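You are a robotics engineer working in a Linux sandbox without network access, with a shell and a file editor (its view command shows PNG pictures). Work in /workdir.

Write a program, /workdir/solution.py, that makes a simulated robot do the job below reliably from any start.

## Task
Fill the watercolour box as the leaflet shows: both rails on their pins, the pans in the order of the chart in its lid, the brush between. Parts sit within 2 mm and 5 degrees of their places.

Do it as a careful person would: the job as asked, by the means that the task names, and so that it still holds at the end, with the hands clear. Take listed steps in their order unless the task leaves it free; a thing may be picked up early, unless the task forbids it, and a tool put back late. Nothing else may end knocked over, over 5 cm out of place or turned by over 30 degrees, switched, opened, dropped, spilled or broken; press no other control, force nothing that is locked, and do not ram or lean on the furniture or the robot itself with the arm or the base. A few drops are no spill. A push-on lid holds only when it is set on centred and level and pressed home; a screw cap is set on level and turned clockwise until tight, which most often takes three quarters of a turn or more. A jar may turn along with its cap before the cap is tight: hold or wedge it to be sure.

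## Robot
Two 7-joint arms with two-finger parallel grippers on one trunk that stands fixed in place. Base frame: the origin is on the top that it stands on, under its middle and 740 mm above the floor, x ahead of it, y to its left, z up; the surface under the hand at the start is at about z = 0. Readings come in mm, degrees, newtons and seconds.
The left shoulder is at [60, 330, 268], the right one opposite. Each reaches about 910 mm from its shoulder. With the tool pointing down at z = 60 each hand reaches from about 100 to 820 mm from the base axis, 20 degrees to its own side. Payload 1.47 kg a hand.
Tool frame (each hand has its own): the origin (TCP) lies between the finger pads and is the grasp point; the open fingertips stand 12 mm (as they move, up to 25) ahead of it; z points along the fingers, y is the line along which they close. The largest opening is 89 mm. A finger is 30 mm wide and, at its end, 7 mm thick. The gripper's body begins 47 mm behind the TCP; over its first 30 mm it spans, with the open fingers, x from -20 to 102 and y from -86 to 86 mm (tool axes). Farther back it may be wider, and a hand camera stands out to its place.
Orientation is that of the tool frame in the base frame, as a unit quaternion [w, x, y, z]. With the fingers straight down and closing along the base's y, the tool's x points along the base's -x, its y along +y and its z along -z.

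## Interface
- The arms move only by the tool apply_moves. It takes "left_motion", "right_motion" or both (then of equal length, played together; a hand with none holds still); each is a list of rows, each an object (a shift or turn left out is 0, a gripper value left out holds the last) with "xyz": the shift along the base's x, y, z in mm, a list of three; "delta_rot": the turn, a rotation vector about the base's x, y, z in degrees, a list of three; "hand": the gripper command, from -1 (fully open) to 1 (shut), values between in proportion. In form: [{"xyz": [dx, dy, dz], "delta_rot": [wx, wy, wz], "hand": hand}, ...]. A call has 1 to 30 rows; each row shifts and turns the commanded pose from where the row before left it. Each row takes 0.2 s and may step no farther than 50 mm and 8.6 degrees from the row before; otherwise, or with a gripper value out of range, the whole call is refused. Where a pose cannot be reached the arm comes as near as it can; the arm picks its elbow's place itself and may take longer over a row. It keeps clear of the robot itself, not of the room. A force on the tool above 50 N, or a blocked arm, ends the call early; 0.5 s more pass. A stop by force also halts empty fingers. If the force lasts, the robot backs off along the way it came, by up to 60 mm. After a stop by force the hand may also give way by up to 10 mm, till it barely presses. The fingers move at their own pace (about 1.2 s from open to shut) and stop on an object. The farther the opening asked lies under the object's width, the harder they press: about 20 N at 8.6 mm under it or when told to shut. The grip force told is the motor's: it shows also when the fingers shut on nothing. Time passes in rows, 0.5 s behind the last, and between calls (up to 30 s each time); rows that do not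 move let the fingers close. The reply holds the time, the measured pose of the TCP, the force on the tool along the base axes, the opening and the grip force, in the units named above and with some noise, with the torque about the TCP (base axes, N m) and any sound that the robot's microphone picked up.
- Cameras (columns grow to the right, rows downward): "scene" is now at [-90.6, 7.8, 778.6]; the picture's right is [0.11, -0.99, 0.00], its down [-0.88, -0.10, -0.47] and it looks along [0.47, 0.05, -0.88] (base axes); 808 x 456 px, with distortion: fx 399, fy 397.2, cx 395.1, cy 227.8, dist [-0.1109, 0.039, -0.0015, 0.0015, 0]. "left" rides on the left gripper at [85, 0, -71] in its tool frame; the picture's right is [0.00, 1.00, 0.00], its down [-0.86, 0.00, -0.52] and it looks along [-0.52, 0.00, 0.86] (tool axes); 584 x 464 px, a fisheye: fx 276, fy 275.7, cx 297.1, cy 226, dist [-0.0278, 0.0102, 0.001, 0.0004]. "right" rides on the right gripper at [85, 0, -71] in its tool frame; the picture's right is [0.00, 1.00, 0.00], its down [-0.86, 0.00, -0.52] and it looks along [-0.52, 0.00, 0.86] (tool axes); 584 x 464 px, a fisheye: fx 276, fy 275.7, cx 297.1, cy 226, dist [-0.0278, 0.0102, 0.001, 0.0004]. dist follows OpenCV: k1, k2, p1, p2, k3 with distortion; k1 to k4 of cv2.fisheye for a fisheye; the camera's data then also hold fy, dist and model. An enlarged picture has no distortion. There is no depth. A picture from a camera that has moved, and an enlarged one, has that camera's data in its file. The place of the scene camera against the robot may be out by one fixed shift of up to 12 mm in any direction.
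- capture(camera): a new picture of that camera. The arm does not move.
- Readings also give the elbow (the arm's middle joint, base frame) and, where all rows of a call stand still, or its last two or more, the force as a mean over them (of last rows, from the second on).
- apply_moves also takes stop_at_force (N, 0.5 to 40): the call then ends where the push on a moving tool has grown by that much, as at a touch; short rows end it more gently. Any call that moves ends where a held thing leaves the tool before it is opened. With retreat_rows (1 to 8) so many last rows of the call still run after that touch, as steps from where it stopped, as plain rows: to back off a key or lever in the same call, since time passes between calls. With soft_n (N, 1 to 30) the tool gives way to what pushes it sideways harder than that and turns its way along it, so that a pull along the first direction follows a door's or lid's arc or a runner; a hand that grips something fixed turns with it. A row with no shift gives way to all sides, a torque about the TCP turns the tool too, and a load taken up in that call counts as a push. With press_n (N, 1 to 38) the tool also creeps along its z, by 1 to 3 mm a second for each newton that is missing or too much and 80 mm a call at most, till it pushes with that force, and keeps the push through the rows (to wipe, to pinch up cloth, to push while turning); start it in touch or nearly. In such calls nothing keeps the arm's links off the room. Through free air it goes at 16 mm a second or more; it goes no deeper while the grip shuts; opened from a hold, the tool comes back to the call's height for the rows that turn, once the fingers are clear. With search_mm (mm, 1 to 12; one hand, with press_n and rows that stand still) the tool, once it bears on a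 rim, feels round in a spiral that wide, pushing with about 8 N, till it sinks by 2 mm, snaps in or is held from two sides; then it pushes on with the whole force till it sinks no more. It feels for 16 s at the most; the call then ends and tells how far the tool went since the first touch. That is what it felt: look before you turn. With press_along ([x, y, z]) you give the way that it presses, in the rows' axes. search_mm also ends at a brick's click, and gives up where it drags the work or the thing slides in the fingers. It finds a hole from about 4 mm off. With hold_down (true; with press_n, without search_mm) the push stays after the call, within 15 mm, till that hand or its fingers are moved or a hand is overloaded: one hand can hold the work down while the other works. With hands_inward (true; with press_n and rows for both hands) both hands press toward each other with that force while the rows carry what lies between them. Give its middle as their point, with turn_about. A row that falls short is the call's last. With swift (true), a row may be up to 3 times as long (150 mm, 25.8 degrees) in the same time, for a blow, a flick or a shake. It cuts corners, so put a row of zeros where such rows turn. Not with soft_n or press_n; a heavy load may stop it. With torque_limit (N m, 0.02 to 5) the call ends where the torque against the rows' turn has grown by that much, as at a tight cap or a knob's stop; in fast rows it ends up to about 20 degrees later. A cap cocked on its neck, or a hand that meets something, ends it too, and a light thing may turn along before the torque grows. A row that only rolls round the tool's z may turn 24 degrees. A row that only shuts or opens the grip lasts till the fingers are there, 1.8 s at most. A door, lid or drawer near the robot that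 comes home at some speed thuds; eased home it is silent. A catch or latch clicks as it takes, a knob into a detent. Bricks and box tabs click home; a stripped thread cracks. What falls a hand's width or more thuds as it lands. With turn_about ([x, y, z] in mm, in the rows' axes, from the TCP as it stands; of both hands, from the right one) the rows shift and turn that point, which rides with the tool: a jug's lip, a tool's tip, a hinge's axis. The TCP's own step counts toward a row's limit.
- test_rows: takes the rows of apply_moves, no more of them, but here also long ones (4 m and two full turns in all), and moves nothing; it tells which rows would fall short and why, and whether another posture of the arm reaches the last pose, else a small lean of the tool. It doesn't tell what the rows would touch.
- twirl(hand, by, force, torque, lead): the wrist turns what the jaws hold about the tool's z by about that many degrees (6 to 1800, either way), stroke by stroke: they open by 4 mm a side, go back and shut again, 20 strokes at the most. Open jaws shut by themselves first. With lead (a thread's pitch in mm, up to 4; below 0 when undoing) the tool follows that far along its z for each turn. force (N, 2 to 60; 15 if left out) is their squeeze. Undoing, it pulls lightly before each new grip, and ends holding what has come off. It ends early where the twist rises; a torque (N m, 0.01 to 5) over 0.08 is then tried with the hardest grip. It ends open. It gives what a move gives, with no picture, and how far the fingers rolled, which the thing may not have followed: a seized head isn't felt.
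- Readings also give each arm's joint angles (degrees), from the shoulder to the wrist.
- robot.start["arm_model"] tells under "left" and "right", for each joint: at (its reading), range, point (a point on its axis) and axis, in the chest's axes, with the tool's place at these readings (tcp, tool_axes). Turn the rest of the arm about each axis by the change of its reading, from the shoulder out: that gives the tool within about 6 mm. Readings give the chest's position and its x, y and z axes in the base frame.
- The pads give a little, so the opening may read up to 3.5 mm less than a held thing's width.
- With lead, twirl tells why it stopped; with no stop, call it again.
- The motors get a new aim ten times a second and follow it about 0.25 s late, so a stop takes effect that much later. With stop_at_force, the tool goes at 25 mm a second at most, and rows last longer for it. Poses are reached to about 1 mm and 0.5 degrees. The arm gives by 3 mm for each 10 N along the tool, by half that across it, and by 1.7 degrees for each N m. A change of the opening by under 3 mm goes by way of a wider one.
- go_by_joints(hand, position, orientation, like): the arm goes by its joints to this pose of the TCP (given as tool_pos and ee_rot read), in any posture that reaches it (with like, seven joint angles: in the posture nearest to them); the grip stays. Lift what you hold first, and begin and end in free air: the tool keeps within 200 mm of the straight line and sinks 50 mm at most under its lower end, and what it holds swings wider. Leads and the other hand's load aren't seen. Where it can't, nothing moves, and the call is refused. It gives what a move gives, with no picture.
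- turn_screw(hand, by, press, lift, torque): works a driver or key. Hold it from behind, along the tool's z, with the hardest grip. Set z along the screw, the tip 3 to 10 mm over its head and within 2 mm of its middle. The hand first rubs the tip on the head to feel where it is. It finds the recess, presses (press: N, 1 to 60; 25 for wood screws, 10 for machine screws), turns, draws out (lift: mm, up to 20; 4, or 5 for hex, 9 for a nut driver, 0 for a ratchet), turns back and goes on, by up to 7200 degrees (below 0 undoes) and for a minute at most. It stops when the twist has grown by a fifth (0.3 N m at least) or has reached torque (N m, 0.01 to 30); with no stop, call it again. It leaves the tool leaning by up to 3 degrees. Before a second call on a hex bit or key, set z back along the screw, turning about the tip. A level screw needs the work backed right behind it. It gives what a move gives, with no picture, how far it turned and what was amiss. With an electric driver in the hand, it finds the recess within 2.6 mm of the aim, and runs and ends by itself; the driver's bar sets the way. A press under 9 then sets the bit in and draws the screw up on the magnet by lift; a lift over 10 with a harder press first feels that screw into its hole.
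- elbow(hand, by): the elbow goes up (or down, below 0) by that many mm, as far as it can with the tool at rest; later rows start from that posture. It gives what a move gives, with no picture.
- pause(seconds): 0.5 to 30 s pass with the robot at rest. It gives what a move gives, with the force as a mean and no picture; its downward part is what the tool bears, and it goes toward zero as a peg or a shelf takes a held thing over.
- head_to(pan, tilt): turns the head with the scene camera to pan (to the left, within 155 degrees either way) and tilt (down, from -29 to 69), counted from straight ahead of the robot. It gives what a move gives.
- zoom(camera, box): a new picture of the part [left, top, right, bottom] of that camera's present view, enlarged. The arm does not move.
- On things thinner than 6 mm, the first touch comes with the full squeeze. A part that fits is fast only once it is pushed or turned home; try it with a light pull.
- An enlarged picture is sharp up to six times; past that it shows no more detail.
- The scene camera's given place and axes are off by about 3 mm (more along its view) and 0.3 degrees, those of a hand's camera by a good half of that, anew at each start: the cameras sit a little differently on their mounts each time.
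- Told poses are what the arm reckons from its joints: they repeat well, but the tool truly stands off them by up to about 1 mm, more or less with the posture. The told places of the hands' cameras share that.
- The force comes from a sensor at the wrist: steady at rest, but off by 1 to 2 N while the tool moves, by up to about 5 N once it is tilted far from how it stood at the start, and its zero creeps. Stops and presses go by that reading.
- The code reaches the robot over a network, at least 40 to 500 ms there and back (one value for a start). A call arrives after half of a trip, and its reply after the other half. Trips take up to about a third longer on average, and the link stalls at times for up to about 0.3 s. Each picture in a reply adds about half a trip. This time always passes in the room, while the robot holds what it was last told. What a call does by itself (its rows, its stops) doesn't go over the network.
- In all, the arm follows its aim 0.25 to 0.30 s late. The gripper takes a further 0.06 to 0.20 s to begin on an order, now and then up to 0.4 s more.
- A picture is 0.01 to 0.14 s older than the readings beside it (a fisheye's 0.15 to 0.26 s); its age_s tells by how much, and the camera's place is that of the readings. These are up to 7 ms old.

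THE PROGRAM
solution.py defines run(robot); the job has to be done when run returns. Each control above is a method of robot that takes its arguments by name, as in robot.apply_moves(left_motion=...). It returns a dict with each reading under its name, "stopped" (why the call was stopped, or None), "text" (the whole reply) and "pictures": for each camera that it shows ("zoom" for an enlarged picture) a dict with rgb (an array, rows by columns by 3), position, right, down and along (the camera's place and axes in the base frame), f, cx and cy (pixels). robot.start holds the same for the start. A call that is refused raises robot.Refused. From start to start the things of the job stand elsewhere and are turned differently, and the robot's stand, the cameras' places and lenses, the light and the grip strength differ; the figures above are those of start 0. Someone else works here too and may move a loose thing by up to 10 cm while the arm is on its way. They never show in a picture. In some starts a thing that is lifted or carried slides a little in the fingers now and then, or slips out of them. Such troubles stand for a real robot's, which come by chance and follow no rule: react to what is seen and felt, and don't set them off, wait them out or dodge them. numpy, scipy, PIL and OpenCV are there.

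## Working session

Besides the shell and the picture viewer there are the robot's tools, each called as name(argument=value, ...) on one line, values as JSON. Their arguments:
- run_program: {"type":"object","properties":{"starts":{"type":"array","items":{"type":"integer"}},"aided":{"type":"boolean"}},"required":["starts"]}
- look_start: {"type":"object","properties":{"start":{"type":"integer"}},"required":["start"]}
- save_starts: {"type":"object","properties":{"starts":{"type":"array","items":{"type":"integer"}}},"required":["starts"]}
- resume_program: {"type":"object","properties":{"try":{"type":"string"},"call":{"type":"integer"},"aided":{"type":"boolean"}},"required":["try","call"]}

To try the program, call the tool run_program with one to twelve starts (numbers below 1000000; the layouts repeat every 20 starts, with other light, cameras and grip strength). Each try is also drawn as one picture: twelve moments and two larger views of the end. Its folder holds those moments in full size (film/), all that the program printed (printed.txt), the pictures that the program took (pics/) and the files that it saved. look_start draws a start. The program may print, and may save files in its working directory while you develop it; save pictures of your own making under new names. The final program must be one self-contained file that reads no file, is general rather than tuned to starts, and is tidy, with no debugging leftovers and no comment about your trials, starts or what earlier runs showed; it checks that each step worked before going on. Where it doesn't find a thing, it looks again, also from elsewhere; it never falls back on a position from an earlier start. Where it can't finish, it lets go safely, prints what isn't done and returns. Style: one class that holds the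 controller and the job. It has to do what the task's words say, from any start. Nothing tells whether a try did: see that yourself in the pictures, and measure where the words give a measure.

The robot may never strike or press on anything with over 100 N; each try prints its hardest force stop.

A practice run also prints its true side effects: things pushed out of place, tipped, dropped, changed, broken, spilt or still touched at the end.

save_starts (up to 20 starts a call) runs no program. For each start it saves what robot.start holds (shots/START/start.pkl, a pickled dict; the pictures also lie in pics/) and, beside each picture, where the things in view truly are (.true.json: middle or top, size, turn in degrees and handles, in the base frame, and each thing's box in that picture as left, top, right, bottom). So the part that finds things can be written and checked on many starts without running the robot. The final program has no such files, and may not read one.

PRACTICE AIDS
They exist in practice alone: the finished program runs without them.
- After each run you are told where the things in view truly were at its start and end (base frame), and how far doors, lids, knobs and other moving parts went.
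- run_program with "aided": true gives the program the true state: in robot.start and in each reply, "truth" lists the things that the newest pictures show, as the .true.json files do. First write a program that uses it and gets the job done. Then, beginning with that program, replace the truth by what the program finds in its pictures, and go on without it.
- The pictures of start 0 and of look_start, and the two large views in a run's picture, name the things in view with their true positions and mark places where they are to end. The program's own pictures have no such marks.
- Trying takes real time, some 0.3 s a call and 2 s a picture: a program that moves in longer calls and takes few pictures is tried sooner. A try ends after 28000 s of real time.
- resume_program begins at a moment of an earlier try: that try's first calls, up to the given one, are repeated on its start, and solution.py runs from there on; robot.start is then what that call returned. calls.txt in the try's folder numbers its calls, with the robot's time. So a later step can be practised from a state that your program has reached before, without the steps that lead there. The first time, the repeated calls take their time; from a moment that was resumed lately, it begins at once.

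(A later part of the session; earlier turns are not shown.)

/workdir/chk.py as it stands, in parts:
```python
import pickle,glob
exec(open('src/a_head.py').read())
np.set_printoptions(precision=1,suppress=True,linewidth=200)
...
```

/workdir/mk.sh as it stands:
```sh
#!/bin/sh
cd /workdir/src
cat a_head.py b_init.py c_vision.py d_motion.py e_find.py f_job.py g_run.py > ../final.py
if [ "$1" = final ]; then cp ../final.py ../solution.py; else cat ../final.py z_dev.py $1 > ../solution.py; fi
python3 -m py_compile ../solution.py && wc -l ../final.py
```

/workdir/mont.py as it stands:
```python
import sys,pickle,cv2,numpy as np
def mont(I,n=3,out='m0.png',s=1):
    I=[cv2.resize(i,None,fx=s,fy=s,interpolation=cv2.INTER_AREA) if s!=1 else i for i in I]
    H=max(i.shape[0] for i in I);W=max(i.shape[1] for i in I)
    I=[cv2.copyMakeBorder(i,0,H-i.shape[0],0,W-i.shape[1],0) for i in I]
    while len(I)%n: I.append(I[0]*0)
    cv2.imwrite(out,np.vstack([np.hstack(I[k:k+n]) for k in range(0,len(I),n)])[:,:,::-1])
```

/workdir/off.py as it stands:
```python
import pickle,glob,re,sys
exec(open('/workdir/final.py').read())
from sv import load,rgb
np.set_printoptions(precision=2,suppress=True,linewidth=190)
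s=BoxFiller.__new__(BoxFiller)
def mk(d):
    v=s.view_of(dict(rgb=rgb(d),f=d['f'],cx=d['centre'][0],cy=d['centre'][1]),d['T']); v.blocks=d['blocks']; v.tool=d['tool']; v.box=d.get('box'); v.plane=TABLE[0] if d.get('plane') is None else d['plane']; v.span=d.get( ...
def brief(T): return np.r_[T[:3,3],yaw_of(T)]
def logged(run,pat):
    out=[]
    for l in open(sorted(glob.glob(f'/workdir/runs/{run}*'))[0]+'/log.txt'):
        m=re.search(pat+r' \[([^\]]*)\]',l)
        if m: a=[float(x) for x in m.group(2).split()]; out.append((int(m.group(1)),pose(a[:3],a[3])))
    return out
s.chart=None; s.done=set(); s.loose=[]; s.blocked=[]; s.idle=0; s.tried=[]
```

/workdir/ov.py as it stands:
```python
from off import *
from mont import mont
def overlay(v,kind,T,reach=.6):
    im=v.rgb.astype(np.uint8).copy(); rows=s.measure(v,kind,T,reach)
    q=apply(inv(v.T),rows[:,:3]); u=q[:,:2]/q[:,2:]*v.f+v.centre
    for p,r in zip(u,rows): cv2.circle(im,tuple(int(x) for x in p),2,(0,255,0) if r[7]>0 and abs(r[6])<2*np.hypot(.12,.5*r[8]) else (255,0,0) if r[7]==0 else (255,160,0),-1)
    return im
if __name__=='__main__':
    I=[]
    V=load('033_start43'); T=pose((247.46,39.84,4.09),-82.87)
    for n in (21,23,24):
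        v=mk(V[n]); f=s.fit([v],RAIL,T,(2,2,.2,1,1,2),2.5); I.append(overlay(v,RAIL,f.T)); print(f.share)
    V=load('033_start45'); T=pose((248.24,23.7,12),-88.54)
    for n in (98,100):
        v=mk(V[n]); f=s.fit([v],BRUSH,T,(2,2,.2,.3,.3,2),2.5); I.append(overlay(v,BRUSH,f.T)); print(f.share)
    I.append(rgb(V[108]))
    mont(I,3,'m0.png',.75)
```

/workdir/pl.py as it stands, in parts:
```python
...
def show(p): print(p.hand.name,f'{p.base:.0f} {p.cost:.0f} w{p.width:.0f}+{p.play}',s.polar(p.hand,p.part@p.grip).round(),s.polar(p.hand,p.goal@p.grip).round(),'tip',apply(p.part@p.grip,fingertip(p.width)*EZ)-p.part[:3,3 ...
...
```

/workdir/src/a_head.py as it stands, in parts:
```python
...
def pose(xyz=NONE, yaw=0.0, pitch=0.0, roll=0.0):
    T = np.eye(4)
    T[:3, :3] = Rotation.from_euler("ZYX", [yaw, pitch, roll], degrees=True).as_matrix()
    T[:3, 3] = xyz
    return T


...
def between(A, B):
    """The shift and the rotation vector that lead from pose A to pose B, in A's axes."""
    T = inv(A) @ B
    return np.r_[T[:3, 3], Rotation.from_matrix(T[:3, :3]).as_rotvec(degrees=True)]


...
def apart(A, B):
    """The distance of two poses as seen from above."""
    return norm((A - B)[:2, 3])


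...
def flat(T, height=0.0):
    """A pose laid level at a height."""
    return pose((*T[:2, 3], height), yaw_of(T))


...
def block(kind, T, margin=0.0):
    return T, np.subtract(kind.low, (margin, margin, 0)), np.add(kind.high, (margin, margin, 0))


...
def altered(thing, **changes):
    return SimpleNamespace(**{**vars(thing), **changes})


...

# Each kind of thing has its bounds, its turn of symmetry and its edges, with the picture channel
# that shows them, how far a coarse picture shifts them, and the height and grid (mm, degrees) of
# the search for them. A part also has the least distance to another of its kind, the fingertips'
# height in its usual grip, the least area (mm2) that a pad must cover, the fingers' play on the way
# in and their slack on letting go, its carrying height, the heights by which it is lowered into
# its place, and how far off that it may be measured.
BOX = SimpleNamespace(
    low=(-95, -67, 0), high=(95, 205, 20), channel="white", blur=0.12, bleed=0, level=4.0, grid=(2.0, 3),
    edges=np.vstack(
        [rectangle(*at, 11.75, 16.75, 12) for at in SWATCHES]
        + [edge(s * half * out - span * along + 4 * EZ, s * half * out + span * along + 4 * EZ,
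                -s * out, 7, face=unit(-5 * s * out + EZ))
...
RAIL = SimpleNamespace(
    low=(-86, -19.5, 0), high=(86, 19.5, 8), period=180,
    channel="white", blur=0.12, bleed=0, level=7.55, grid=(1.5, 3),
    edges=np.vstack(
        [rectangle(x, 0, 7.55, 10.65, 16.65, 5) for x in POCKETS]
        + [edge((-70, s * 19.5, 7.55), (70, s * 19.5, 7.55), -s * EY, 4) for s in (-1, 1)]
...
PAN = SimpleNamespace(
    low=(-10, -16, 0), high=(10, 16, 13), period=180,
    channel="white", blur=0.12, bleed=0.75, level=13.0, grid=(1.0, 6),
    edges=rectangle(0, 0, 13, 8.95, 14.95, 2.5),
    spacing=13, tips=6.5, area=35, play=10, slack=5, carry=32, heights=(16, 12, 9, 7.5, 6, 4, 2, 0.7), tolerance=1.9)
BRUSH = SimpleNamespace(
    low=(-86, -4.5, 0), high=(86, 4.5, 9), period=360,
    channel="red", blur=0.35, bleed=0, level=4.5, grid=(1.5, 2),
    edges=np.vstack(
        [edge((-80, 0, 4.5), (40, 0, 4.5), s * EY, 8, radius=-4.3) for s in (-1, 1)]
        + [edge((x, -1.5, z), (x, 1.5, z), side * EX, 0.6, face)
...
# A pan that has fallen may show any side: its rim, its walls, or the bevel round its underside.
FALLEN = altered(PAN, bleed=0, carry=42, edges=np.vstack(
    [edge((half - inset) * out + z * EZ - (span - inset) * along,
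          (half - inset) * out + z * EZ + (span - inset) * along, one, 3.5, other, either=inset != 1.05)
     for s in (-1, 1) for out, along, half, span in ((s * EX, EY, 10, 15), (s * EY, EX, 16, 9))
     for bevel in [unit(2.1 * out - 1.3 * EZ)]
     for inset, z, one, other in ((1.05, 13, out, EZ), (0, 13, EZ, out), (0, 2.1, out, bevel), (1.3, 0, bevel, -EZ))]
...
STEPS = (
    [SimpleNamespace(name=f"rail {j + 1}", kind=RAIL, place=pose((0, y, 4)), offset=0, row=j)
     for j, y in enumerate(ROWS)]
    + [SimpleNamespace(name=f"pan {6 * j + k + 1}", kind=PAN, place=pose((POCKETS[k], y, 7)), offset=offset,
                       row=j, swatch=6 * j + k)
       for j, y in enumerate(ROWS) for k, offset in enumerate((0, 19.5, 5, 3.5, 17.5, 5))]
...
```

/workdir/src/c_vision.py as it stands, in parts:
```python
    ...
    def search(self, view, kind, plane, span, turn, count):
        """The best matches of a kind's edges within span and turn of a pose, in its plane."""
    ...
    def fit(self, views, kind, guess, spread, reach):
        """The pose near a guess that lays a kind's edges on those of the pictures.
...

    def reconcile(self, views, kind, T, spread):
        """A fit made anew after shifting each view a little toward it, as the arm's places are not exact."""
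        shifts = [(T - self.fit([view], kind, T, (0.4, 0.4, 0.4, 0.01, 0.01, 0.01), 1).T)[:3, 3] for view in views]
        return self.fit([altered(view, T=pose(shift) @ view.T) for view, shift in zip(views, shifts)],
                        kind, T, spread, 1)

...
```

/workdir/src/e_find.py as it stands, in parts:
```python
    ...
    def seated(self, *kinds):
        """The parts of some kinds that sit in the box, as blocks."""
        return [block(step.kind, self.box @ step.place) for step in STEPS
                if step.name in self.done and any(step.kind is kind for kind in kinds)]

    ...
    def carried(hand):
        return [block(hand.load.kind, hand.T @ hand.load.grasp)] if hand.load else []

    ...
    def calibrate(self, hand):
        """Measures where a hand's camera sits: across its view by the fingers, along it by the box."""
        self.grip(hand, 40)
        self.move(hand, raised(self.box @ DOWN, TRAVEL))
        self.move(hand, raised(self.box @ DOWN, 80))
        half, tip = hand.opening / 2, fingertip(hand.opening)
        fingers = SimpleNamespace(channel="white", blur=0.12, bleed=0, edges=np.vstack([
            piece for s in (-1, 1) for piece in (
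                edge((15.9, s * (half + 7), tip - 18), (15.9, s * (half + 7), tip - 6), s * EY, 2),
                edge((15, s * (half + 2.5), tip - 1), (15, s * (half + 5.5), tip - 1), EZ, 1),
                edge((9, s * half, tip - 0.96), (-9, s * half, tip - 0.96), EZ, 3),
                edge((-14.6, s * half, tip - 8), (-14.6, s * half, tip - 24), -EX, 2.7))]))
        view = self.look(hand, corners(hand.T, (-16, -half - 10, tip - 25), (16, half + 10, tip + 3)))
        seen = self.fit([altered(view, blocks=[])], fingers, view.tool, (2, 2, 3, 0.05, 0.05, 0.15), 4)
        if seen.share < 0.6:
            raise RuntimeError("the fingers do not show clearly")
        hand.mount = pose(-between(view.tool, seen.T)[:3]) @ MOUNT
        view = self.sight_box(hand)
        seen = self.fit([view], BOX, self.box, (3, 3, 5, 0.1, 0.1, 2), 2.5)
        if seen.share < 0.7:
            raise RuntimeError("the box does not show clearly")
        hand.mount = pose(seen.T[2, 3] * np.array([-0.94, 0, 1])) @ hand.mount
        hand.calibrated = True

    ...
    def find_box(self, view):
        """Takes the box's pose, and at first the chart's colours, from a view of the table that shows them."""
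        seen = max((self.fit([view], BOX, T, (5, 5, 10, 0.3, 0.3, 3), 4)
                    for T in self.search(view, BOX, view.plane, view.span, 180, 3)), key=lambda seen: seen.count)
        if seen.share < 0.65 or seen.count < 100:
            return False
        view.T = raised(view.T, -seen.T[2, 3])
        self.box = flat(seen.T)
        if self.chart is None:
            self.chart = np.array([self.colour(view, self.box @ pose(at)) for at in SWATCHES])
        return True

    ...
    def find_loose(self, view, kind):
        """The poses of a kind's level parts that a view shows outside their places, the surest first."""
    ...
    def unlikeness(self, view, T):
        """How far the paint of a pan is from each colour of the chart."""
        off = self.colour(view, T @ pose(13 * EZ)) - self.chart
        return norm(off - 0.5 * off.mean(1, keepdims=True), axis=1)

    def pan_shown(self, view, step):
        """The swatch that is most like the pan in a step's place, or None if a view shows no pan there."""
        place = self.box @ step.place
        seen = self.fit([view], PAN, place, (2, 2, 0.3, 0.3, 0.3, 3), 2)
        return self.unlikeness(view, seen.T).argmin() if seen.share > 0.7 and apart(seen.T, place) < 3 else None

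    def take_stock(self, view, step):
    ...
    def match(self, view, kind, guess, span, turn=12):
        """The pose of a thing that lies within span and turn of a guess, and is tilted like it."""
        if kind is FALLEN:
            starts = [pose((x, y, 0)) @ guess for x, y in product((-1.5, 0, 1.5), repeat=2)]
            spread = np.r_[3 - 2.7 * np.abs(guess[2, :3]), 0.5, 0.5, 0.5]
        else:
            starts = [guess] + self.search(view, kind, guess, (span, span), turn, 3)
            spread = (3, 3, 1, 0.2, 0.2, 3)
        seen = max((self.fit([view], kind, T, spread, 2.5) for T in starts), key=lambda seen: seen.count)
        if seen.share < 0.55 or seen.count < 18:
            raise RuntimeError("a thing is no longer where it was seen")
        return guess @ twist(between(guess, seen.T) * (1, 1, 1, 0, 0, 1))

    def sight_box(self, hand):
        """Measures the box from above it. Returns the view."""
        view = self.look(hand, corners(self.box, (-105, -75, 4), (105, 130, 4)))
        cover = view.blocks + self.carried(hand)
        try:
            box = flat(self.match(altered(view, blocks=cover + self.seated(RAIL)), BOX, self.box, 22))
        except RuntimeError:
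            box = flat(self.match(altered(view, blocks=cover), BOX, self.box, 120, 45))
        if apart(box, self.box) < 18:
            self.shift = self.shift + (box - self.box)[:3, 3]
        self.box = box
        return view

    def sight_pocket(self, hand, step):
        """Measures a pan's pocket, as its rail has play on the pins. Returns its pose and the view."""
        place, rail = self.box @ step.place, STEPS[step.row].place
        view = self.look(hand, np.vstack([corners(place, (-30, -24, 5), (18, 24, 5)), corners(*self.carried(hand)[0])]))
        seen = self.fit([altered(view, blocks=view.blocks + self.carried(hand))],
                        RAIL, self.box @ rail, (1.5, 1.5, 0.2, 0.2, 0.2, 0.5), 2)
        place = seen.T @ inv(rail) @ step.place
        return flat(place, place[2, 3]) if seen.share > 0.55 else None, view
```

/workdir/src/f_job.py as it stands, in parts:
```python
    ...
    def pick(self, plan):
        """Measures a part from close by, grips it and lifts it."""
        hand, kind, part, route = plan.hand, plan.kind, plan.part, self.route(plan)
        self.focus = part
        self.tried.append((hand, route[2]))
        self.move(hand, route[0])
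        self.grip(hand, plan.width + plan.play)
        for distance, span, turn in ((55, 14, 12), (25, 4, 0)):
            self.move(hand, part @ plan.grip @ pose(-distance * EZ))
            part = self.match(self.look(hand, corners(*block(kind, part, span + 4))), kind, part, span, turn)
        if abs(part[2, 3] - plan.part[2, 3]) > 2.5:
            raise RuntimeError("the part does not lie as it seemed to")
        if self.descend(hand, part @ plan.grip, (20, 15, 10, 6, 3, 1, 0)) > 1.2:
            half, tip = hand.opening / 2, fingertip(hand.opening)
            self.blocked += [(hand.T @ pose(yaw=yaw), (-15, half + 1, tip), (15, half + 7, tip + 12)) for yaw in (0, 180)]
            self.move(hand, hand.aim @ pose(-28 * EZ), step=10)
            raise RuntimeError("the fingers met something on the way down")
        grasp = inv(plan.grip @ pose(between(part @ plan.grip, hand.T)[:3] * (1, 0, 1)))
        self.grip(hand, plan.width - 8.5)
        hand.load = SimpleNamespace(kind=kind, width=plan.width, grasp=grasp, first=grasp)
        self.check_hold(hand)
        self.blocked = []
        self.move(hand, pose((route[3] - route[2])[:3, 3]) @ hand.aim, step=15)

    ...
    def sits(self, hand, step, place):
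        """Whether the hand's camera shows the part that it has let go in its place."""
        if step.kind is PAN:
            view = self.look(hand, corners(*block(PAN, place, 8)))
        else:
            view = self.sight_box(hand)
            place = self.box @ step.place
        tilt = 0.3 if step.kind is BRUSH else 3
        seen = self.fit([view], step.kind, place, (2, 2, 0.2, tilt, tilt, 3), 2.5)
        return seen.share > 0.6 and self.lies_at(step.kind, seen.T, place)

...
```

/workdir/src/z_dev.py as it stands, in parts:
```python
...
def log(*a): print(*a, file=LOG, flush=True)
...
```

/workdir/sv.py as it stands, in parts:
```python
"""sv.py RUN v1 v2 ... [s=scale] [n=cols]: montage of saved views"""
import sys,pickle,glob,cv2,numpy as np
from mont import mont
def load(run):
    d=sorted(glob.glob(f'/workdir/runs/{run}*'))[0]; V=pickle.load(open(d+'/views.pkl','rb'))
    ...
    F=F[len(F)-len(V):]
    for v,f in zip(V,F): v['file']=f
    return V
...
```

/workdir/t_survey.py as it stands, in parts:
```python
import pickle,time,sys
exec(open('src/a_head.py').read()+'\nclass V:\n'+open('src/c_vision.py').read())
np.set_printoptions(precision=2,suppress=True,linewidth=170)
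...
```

```bash
cd /workdir; python3 - <<'E'
p='src/a_head.py'; t=open(p).read()
t=t.replace('''# Each kind of thing has its bounds, its turn of symmetry and its edges, with the picture channel
# that shows them, how far a coarse picture shifts them, and the height and grid (mm, degrees) of
# the search for them. A part also has the least distance to another of its kind, the fingertips'
# height in its usual grip, the least area (mm2) that a pad must cover, the fingers' play on the way
# in and their slack on letting go, its carrying height, the heights by which it is lowered into
# its place, and how far off that it may be measured.
''','''# Each kind of thing has its bounds, its turn of symmetry and its edges, with the picture channel
# that shows them, their blur, how far a coarse picture shifts them, the height and grid (mm, degrees)
# of the search for them, and the least share of them that a close picture must show.
# A part also has the least distance to another of its kind, the fingertips' height in its usual grip,
# the least area (mm2) that a pad must cover, the fingers' play on the way in and their slack on
# letting go, its carrying height, the heights by which it is lowered into its place, and how far
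# off that it may be measured.
''')
t=t.replace("level=4.0, grid=(2.0, 3),","level=4.0, grid=(2.0, 3),\n    least=0.7,").replace("high=(95, 205, 20), channel","high=(95, 205, 20),\n    channel").replace("grid=(2.0, 3),\n    least=0.7,","grid=(2.0, 3), least=0.7,")
t=t.replace("level=7.55, grid=(1.5, 3),","level=7.55, grid=(1.5, 3), least=0.57,")
t=t.replace("level=13.0, grid=(1.0, 6),","level=13.0, grid=(1.0, 6), least=0.6,")
t=t.replace("level=4.5, grid=(1.5, 2),","level=4.5, grid=(1.5, 2), least=0.7,")
t=t.replace("altered(PAN, bleed=0, carry=42,","altered(PAN, bleed=0, least=0.55, carry=42,")
open(p,'w').write(t)
p='src/e_find.py'; t=open(p).read()
t=t.replace('''        seen = self.fit([view], PAN, place, (2, 2, 0.3, 0.3, 0.3, 3), 2)
        return self.unlikeness(view, seen.T).argmin() if seen.share > 0.7 and apart(seen.T, place) < 3 else None
''','''        seen = self.best_fit([view], PAN, [place] + self.search(view, PAN, place, (4, 4), 0, 1),
                             (2, 2, 0.3, 0.3, 0.3, 3), 2)
        return self.unlikeness(view, seen.T).argmin() if seen.share > 0.7 and apart(seen.T, place) < 4 else None
''')
t=t.replace('''        seen = max((self.fit([view], BOX, T, (5, 5, 10, 0.3, 0.3, 3), 4)
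                    for T in self.search(view, BOX, view.plane, view.span, 180, 3)), key=lambda seen: seen.count)
''','''        starts = self.search(view, BOX, view.plane, view.span, 180, 3)
        seen = self.best_fit([view], BOX, starts, (5, 5, 10, 0.3, 0.3, 3), 4)
''')
t=t.replace('''        seen = max((self.fit([view], kind, T, spread, 2.5) for T in starts), key=lambda seen: seen.count)
        if seen.share < 0.55 or seen.count < 18:
''','''        seen = self.best_fit([view], kind, starts, spread, 2.5)
        if seen.share < kind.least or seen.count < 18:
''')
t=t.replace('''        cover = view.blocks + self.carried(hand)
        try:
            box = flat(self.match(altered(view, blocks=cover + self.seated(RAIL)), BOX, self.box, 22))
        except RuntimeError:
            box = flat(self.match(altered(view, blocks=cover), BOX, self.box, 120, 45))
''','''        cover = view.blocks + self.carried(hand) + self.seated(RAIL)
        box = flat(self.match(altered(view, blocks=cover), BOX, self.box, 120, 45))
''')
t=t.replace("        if seen.share < 0.7:\n            raise RuntimeError(\"the box does","        if seen.share < BOX.least:\n            raise RuntimeError(\"the box does")
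t=t.replace("if seen.share > 0.55 else None, view","if seen.share > RAIL.least else None, view")
open(p,'w').write(t)
p='src/c_vision.py'; t=open(p).read()
t=t.replace('''    def reconcile(''','''    def best_fit(self, views, kind, guesses, spread, reach):
        return max((self.fit(views, kind, T, spread, reach) for T in guesses), key=lambda seen: seen.merit)

    def reconcile(''')
open(p,'w').write(t)
p='src/f_job.py'; t=open(p).read()
t=t.replace("if seen.share < 0.6:\n            raise RuntimeError(\"the part does not show","if seen.share < load.kind.least:\n            raise RuntimeError(\"the part does not show")
t=t.replace("return seen.share > 0.6 and self.lies_at","return seen.share > step.kind.least and self.lies_at")
t=t.replace("for distance, span, turn in ((55, 14, 12), (25, 4, 0)):","for distance, span, turn in ((55, 36 if kind is RAIL else 14, 12), (25, 4, 0)):")
open(p,'w').write(t)
E
./mk.sh
cat > rg3.py <<'E'
from off import *
from multiprocessing import Pool
import time
def one(run):
    V=load(run); out=[]; rng=np.random.default_rng(0); tt=[]
    for n,T in logged(run,r'match v(\d+) box'):
        v=mk(V[n]); g=pose(np.r_[rng.uniform(-70,70,2),0])@flat(T)@pose(yaw=rng.uniform(-25,25)); t=time.process_time()
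        try: R=s.match(v,BOX,g,120,45); d=np.abs(between(T,R))[[0,1,5]].max()
        except RuntimeError: d=-1
        tt.append(time.process_time()-t)
        if d>0.3 or d<0: out.append((n,round(d,2)))
    sh=[];br=[]
    done=0
    for l in open(f'runs/{run}/log.txt'):
        m=re.match(r'== done (\d+)',l)
        if m: done=int(m.group(1))
        m=re.search(r'box v(\d+) True',l)
        if m and done in (3,8,11,12,13,14):
            v=mk(V[int(m.group(1))]); s.box=v.box; s.chart=np.zeros((12,3))
            if v.box is None: continue
            for k,st in enumerate(STEPS[2:14]):
                place=s.box@st.place
                f=s.best_fit([v],PAN,[place]+s.search(v,PAN,place,(4,4),0,1),(2,2,.3,.3,.3,3),2); sh.append((k+2<done,f.share,apart(f.T,place)))
            for T in s.find_loose(v,BRUSH)[:1]:
                f=s.fit([v],BRUSH,T,(3,3,4,.01,.3,3),3); br.append(round(f.share,2))
    sh=np.array(sh); a=sh[sh[:,0]>0]; b=sh[sh[:,0]==0]
    return f'{run} box bad {out} t {np.mean(tt):.2f} seated share {a[:,1].min():.2f} off {a[:,2].max():.1f} empty {np.sort(b[:,1])[-3:]} brush {br}'
with Pool(2) as p:
    for l in p.imap(one,[d.split('/')[-1] for d in sorted(glob.glob('runs/033*'))]): print(l,flush=True)
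V=load('033_start45')
for n in range(103,109):
    v=mk(V[n])
    if V[n].get('plane') is not None:
        print(n,[(brief(T).round(),round(s.fit([v],BRUSH,T,(3,3,4,.01,.3,3),3).share,2)) for T in s.find_loose(v,BRUSH)])
E
python3 rg3.py
```

```text
1162 ../final.py
033_start41 box bad [] t 0.21 seated share 1.00 off 1.2 empty [0.5 0.5 0.5] brush [np.float64(1.0), np.float64(0.98), np.float64(1.0), np.float64(0.96), np.float64(1.0), np.float64(1.0), np.float64(1.0), np.float64(1.0)]
033_start42 box bad [(5, np.float64(63.68))] t 0.21 seated share 1.00 off 1.5 empty [0.53 0.53 0.56] brush [np.float64(0.93), np.float64(0.93), np.float64(0.93), np.float64(0.93), np.float64(0.93), np.float64(0.93), np.float64(0.93)]
033_start43 box bad [(112, np.float64(3.38))] t 0.21 seated share 1.00 off 2.6 empty [0.5  0.56 0.56] brush [np.float64(0.96), np.float64(0.98), np.float64(0.93), np.float64(0.98), np.float64(0.98), np.float64(0.93), np.float64(0.98), np.float64(0.98)]
033_start45 box bad [(70, np.float64(2.44))] t 0.21 seated share 1.00 off 1.2 empty [0.53 0.53 0.56] brush [np.float64(0.96), np.float64(0.91), np.float64(0.93), np.float64(1.0), np.float64(0.93), np.float64(0.98), np.float64(0.96), np.float64(0.96), np.float64(1.0), np.float64(1.0)]
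033_start46 box bad [(70, np.float64(2.68)), (91, np.float64(2.8))] t 0.22 seated share 1.00 off 0.9 empty [0.5 0.5 0.5] brush [np.float64(0.96), np.float64(0.93), np.float64(0.96), np.float64(0.96), np.float64(0.96), np.float64(0.96), np.float64(0.93)]
033_start47 box bad [(14, np.float64(2.01)), (55, np.float64(2.46)), (92, np.float64(2.56))] t 0.23 seated share 1.00 off 2.9 empty [0.5  0.53 0.53] brush [np.float64(0.98), np.float64(0.98), np.float64(0.98), np.float64(0.98), np.float64(0.98), np.float64(0.98), np.float64(0.98), np.float64(0.98), np.float64(1.0), np.float64(0.98), np.float64(0.98)]
033_start50 box bad [] t 0.23 seated share 1.00 off 1.1 empty [0.5 0.5 0.5] brush [np.float64(1.0), np.float64(1.0), np.float64(1.0), np.float64(1.0), np.float64(1.0), np.float64(1.0), np.float64(1.0), np.float64(1.0)]
033_start51 box bad [(67, np.float64(2.43))] t 0.22 seated share 1.00 off 1.2 empty [0.5 0.5 0.5] brush [np.float64(0.98), np.float64(0.98), np.float64(0.98), np.float64(0.98), np.float64(0.98), np.float64(0.98), np.float64(0.96)]
033_start53 box bad [(64, np.float64(2.58)), (82, np.float64(2.65))] t 0.22 seated share 1.00 off 1.8 empty [0.5  0.5  0.53] brush [np.float64(1.0), np.float64(1.0), np.float64(1.0), np.float64(1.0), np.float64(1.0), np.float64(0.98), np.float64(1.0)]
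033_start54 box bad [] t 0.23 seated share 1.00 off 1.0 empty [0.5 0.5 0.5] brush [np.float64(0.96), np.float64(0.93), np.float64(0.93), np.float64(0.93), np.float64(0.89), np.float64(0.84), np.float64(0.87)]
104 []
105 [(array([247.,  23.,  12., -88.]), np.float64(1.0))]
106 [(array([248.,  24.,  12., -88.]), np.float64(1.0))]
107 [(array([ 282., -486.,   13., -110.]), np.float64(0.44))]
```

```bash
cd /workdir; cat > rg4.py <<'E'
from off import *
from multiprocessing import Pool
def one(run):
    V=load(run); out=[]; rng=np.random.default_rng(0)
    for n,T in logged(run,r'match v(\d+) box'):
        if (run,n)==('033_start42',5): continue
        v=mk(V[n])
        for rep in range(2):
            g=pose(np.r_[rng.uniform(-70,70,2),0])@flat(T)@pose(yaw=rng.uniform(-25,25))
            st=[g]+s.search(v,BOX,g,(120,120),45,3); r=[]
            a=s.best_fit([v],BOX,st,(3,3,1,.2,.2,3),2.5); b=s.best_fit([v],BOX,st,(3,3,1,.2,.2,3),4)
            c=s.best_fit([v],BOX,[a.T]+s.search(v,BOX,flat(a.T),(8,8),3,2),(3,3,1,.2,.2,3),2.5)
            d=s.best_fit([v],BOX,[flat(a.T)@pose(yaw=y) for y in (-1,0,1)],(3,3,1,.2,.2,3),2.5)
            out.append([(np.abs(between(T,f.T))[[0,1,5]].max(),f.share) for f in (a,b,c,d)])
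    return np.array(out)
with Pool(2) as p: R=np.vstack(p.map(one,[d.split('/')[-1] for d in sorted(glob.glob('runs/033*'))]))
print(len(R))
for k in range(4): bad=R[:,k,0]>0.5; print(k,bad.sum(),R[bad,k][:8].tolist().__repr__()[:10],R[bad,k][:8].T, 'good min share',R[~bad,k,1].min())
E
python3 rg4.py
```

```text
424
0 51 [[1.917393 [[1.92 1.86 1.9  1.87 2.23 2.65 2.75 2.69]
 [0.85 0.86 0.85 0.84 0.85 0.86 0.83 0.85]] good min share 0.8117647058823529
1 38 [[1.882576 [[ 1.88  2.23  2.74  2.68 27.55  2.38  2.44  2.41]
 [ 0.86  0.85  0.84  0.86  0.97  0.86  0.88  0.89]] good min share 0.9176470588235294
2 32 [[2.314921 [[ 2.31  2.63 27.4  27.53 27.53  2.35  2.49  2.55]
 [ 0.85  0.94  0.94  0.97  0.97  0.88  0.88  0.86]] good min share 0.9130434782608695
3 43 [[2.230165 [[ 2.23  2.65  2.75  2.71  2.58 27.34 27.44 27.44]
 [ 0.85  0.86  0.83  0.85  0.93  0.95  0.97  0.97]] good min share 0.9176470588235294
```

```bash
cd /workdir; cat > rg5.py <<'E'
from off import *
from ov import overlay
from mont import mont
from multiprocessing import Pool
def one(run):
    V=load(run); out=[]; rng=np.random.default_rng(0)
    for n,T in logged(run,r'match v(\d+) box'):
        if (run,n)==('033_start42',5): continue
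        v=mk(V[n])
        g=pose(np.r_[rng.uniform(-70,70,2),0])@flat(T)@pose(yaw=rng.uniform(-25,25))
        st=s.search(v,BOX,g,(120,120),45,3)
        a=s.best_fit([v],BOX,st,(3,3,1,.2,.2,3),4); t=s.fit([v],BOX,flat(T),(3,3,1,.2,.2,3),2.5)
        if np.abs(between(T,a.T))[[0,1,5]].max()>.5: out.append((run,n,between(T,a.T),a.share,a.count,t.share,t.count,[between(flat(T),x)[[0,1,5]].round(1).tolist() for x in st],a.T))
    return out
with Pool(2) as p: R=sum(p.map(one,[d.split('/')[-1] for d in sorted(glob.glob('runs/033*'))[:6]]),[])
for r in R: print(*r[:3],round(r[3],2),r[4],round(r[5],2),r[6],r[7])
S=[r for r in R if abs(r[2][0])>10][:3]+[r for r in R if abs(r[2][0])<10][:3]
mont([overlay(mk(load(r[0])[r[1]]),BOX,r[-1]) for r in S],3,'m0.png',.75)
E
python3 rg5.py
```

```text
033_start46 70 [ 2.67  0.4  -0.57  0.2   0.49  0.46] 0.87 76 1.0 88 [[1.9, 1.1, 0.6], [29.9, 0.5, 0.6], [56.2, 2.0, 0.6]]
033_start46 91 [ 2.8   0.49 -0.5   0.12  0.51  0.55] 0.86 75 1.0 87 [[2.6, 0.2, 1.9], [31.2, 1.6, 1.9], [-23.4, -0.0, 1.9]]
033_start47 14 [ 2.    2.2  -3.11  0.68 -0.19 -0.11] 0.86 74 0.95 81 [[-0.7, 1.7, -0.5], [54.6, 0.7, -0.5], [27.9, 1.4, -0.5]]
033_start47 55 [ 2.46  0.5  -0.61  0.27  0.45  0.58] 0.85 73 1.0 87 [[2.5, 1.5, 0.7], [30.4, 1.8, 0.7], [2.7, -69.4, 0.7]]
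```

View /workdir/m0.png

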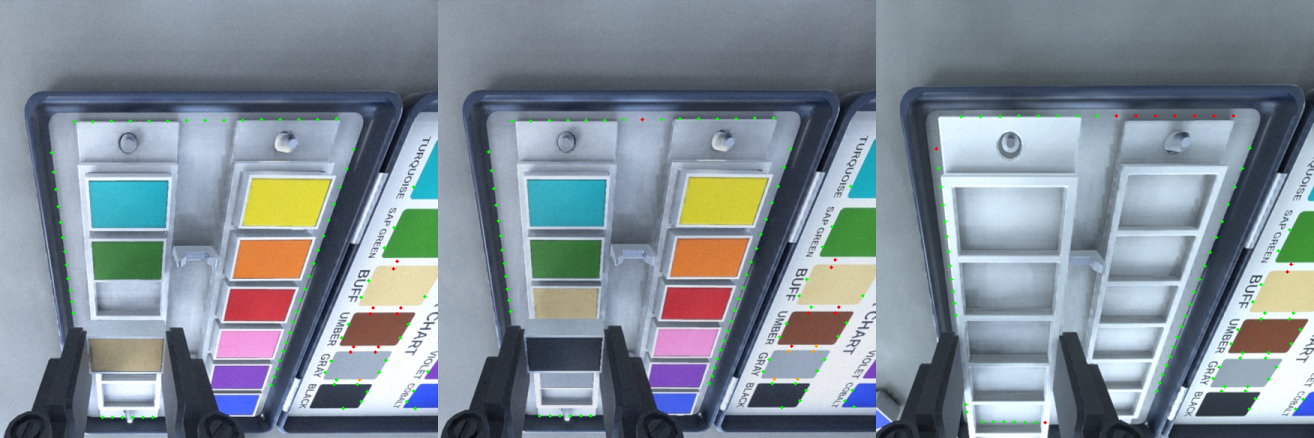

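```bash
cd /workdir; sed -i 's/\[:6\]\]),\[\])/[6:]]),[])/' rg5.py; python3 rg5.py
```

```text
033_start50 14 [ 0.09  2.17 -2.69 -0.17  0.34  0.16] 0.74 53 0.91 63 [[-1.2, -0.1, -0.5], [-30.2, 2.2, -0.5], [32.9, 2.8, 2.5]]
033_start51 14 [ 2.61  3.22 -3.9   0.69 -0.22  0.06] 0.77 67 0.95 82 [[-0.2, 1.1, -0.5], [54.7, 2.1, -0.5], [26.1, 2.4, -0.5]]
033_start51 67 [ 2.43  0.48 -0.52  0.26  0.35  0.56] 0.84 72 1.0 85 [[1.8, 1.2, 0.6], [29.9, 0.5, 0.6], [1.2, -69.1, 0.6]]
033_start53 20 [ 0.    0.6  -0.97  0.33  0.16  0.22] 0.87 60 0.97 65 [[-0.1, 1.5, -0.5], [-30.7, 1.4, -0.5], [32.5, 2.0, 2.5]]
```

View /workdir/m0.png

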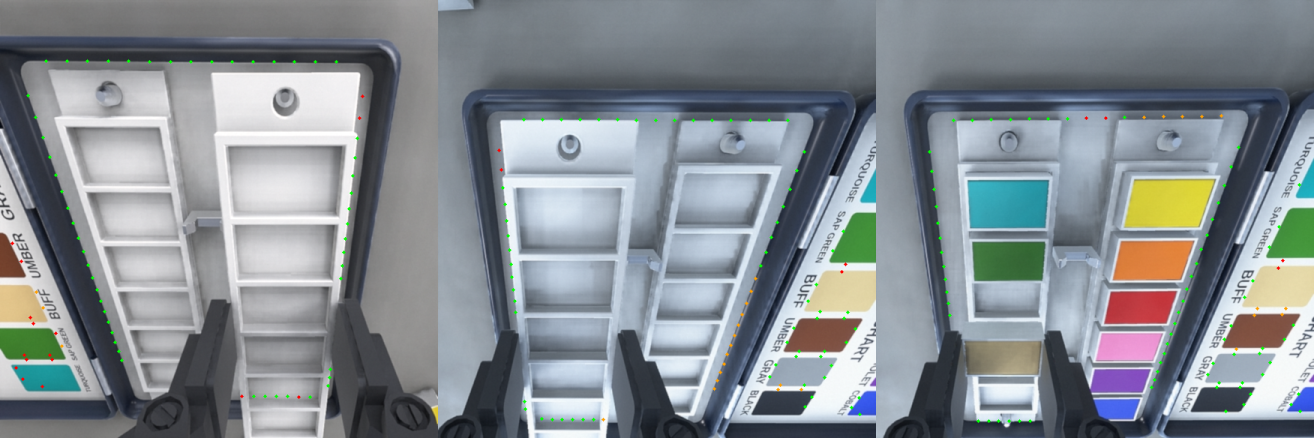

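```bash
cd /workdir; cat > rg6.py <<'E'
from off import *
from multiprocessing import Pool
def cases(run):
    V=load(run); L=open(f'runs/{run}/log.txt').read().split('\n'); done=0
    for i,l in enumerate(L):
        m=re.match(r'== done (\d+)',l)
        if m: done=int(m.group(1))
        m=re.search(r'match v(\d+) box \[([^\]]*)\]',l)
        if not m or (run,m.group(1))==('033_start42','5'): continue
        a=[float(x) for x in m.group(2).split()]; T=flat(pose(a[:3],a[3])); v=mk(V[int(m.group(1))])
        own=[b for b in v.blocks if not np.allclose(b[2],PAN.high)]
        h=re.search(r'fit v\['+m.group(1)+r'\] (rail|brush) \[([^\]]*)\]',L[i+1])
        if h:
            a=[float(x) for x in h.group(2).split()]
            if a[2]>20: own.append(block(globals()[h.group(1).upper()],pose(a[:3],a[3])))
        elif 'pan' in L[i+2]: own.append((v.tool,(-12,-16,8),(12,16,22)))
        yield int(m.group(1)),v,T,own,done
def sight(v,g,own,done):
    s.box=g; s.done={st.name for st in STEPS[:done]}; F=[]
    def bf(views,kind,guesses,spread,reach):
        F[:]=sorted((s.fit(views,kind,T,spread,reach) for T in guesses),key=lambda f:-f.merit); return F[0]
    s.best_fit=bf
    try: return flat(s.match(altered(v,blocks=own+s.seated(RAIL,PAN)),BOX,g,120,45)),F
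    except RuntimeError: return None,F
def one(run):
    rng=np.random.default_rng(0); out=[]
    for n,v,T,own,done in cases(run):
        err=lambda R: -1 if R is None else np.abs(between(T,R))[[0,1,5]].max()
        R,F=sight(v,T@pose(np.r_[rng.uniform(-2,2,2),0],rng.uniform(-.4,.4)),own,done)
        rival=max([f.merit for f in F if apart(f.T,T)>5]+[0])/F[0].merit; a=err(R); sh=F[0].share
        R,F=sight(v,pose(np.r_[rng.uniform(-70,70,2),0])@T@pose(yaw=rng.uniform(-25,25)),own,done); b=err(R); sh2=F[0].share
        c=-1 if R is None else err(sight(v,R,own,done)[0])
        out.append((run,n,done,round(a,2),round(sh,2),round(rival,2),round(b,2),round(sh2,2),round(c,2)))
    return out
if __name__=='__main__':
    with Pool(2) as p: R=sum(p.map(one,[d.split('/')[-1] for d in sorted(glob.glob('runs/033*'))]),[])
    A=np.array([r[3:] for r in R]); print(len(R),'unmoved bad',(np.abs(A[:,0])>.5).sum(),'min share',A[:,1].min(),'rival',np.percentile(A[:,2],(50,90,99,100)),'moved bad',(np.abs(A[:,3])>.5).sum(),'after 2nd',(np.abs(A[:,5])>.5).sum())
    for r in R:
        if abs(r[3])>.5 or abs(r[8])>.5 or r[5]>.9: print(*r)
E
python3 rg6.py
```

```text
212 unmoved bad 3 min share 0.82 rival [0.66 0.7  0.86 1.  ] moved bad 27 after 2nd 9
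033_start42 76 11 0.0 1.0 0.7 2.5 0.94 27.59
033_start43 20 1 0.07 0.97 0.61 50.48 0.95 0.6
033_start43 80 9 0.02 1.0 0.71 2.97 0.83 27.39
033_start45 64 9 2.44 0.87 0.87 0.02 1.0 0.02
033_start46 14 1 0.0 1.0 0.69 3.92 0.98 1.35
033_start47 78 11 0.02 1.0 0.67 2.57 0.96 2.58
033_start51 14 1 0.03 1.0 0.66 -1 0.66 -1
033_start51 61 9 2.35 0.82 0.99 0.05 1.0 0.04
033_start51 73 11 0.03 1.0 0.67 2.28 0.97 27.64
033_start51 82 12 0.02 1.0 0.68 2.34 0.94 2.38
033_start53 70 9 27.58 0.92 1.0 0.04 1.0 0.0
033_start53 82 11 0.01 1.0 0.71 2.63 0.93 27.58
```

```bash
cd /workdir; python3 - <<'E'
p='src/e_find.py'; t=open(p).read()
old=t[t.index("        if kind is FALLEN:\n            starts = [pose((x, y, 0))"):t.index("        seen = self.best_fit([view], kind, starts, spread, 2.5)")]
new='''        if kind is FALLEN:
            roughs, spread = [guess], np.r_[3 - 2.7 * np.abs(guess[2, :3]), 0.5, 0.5, 0.5]
        else:
            roughs, spread = [guess] + self.search(view, kind, guess, (span, span), turn, 3), (3, 3, 1, 0.2, 0.2, 3)
        starts = [pose((x, y, 0)) @ T for T in roughs for x, y in product((0, -1.8, 1.8), repeat=2)]
'''
t=t.replace(old,new); open(p,'w').write(t)
E
./mk.sh; time python3 rg6.py
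```

```text
1161 ../final.py
212 unmoved bad 0 min share 0.93 rival [0.67 0.71 0.73 0.74] moved bad 10 after 2nd 0
real	5m23.747s
user	9m0.455s
sys	0m0.457s
```

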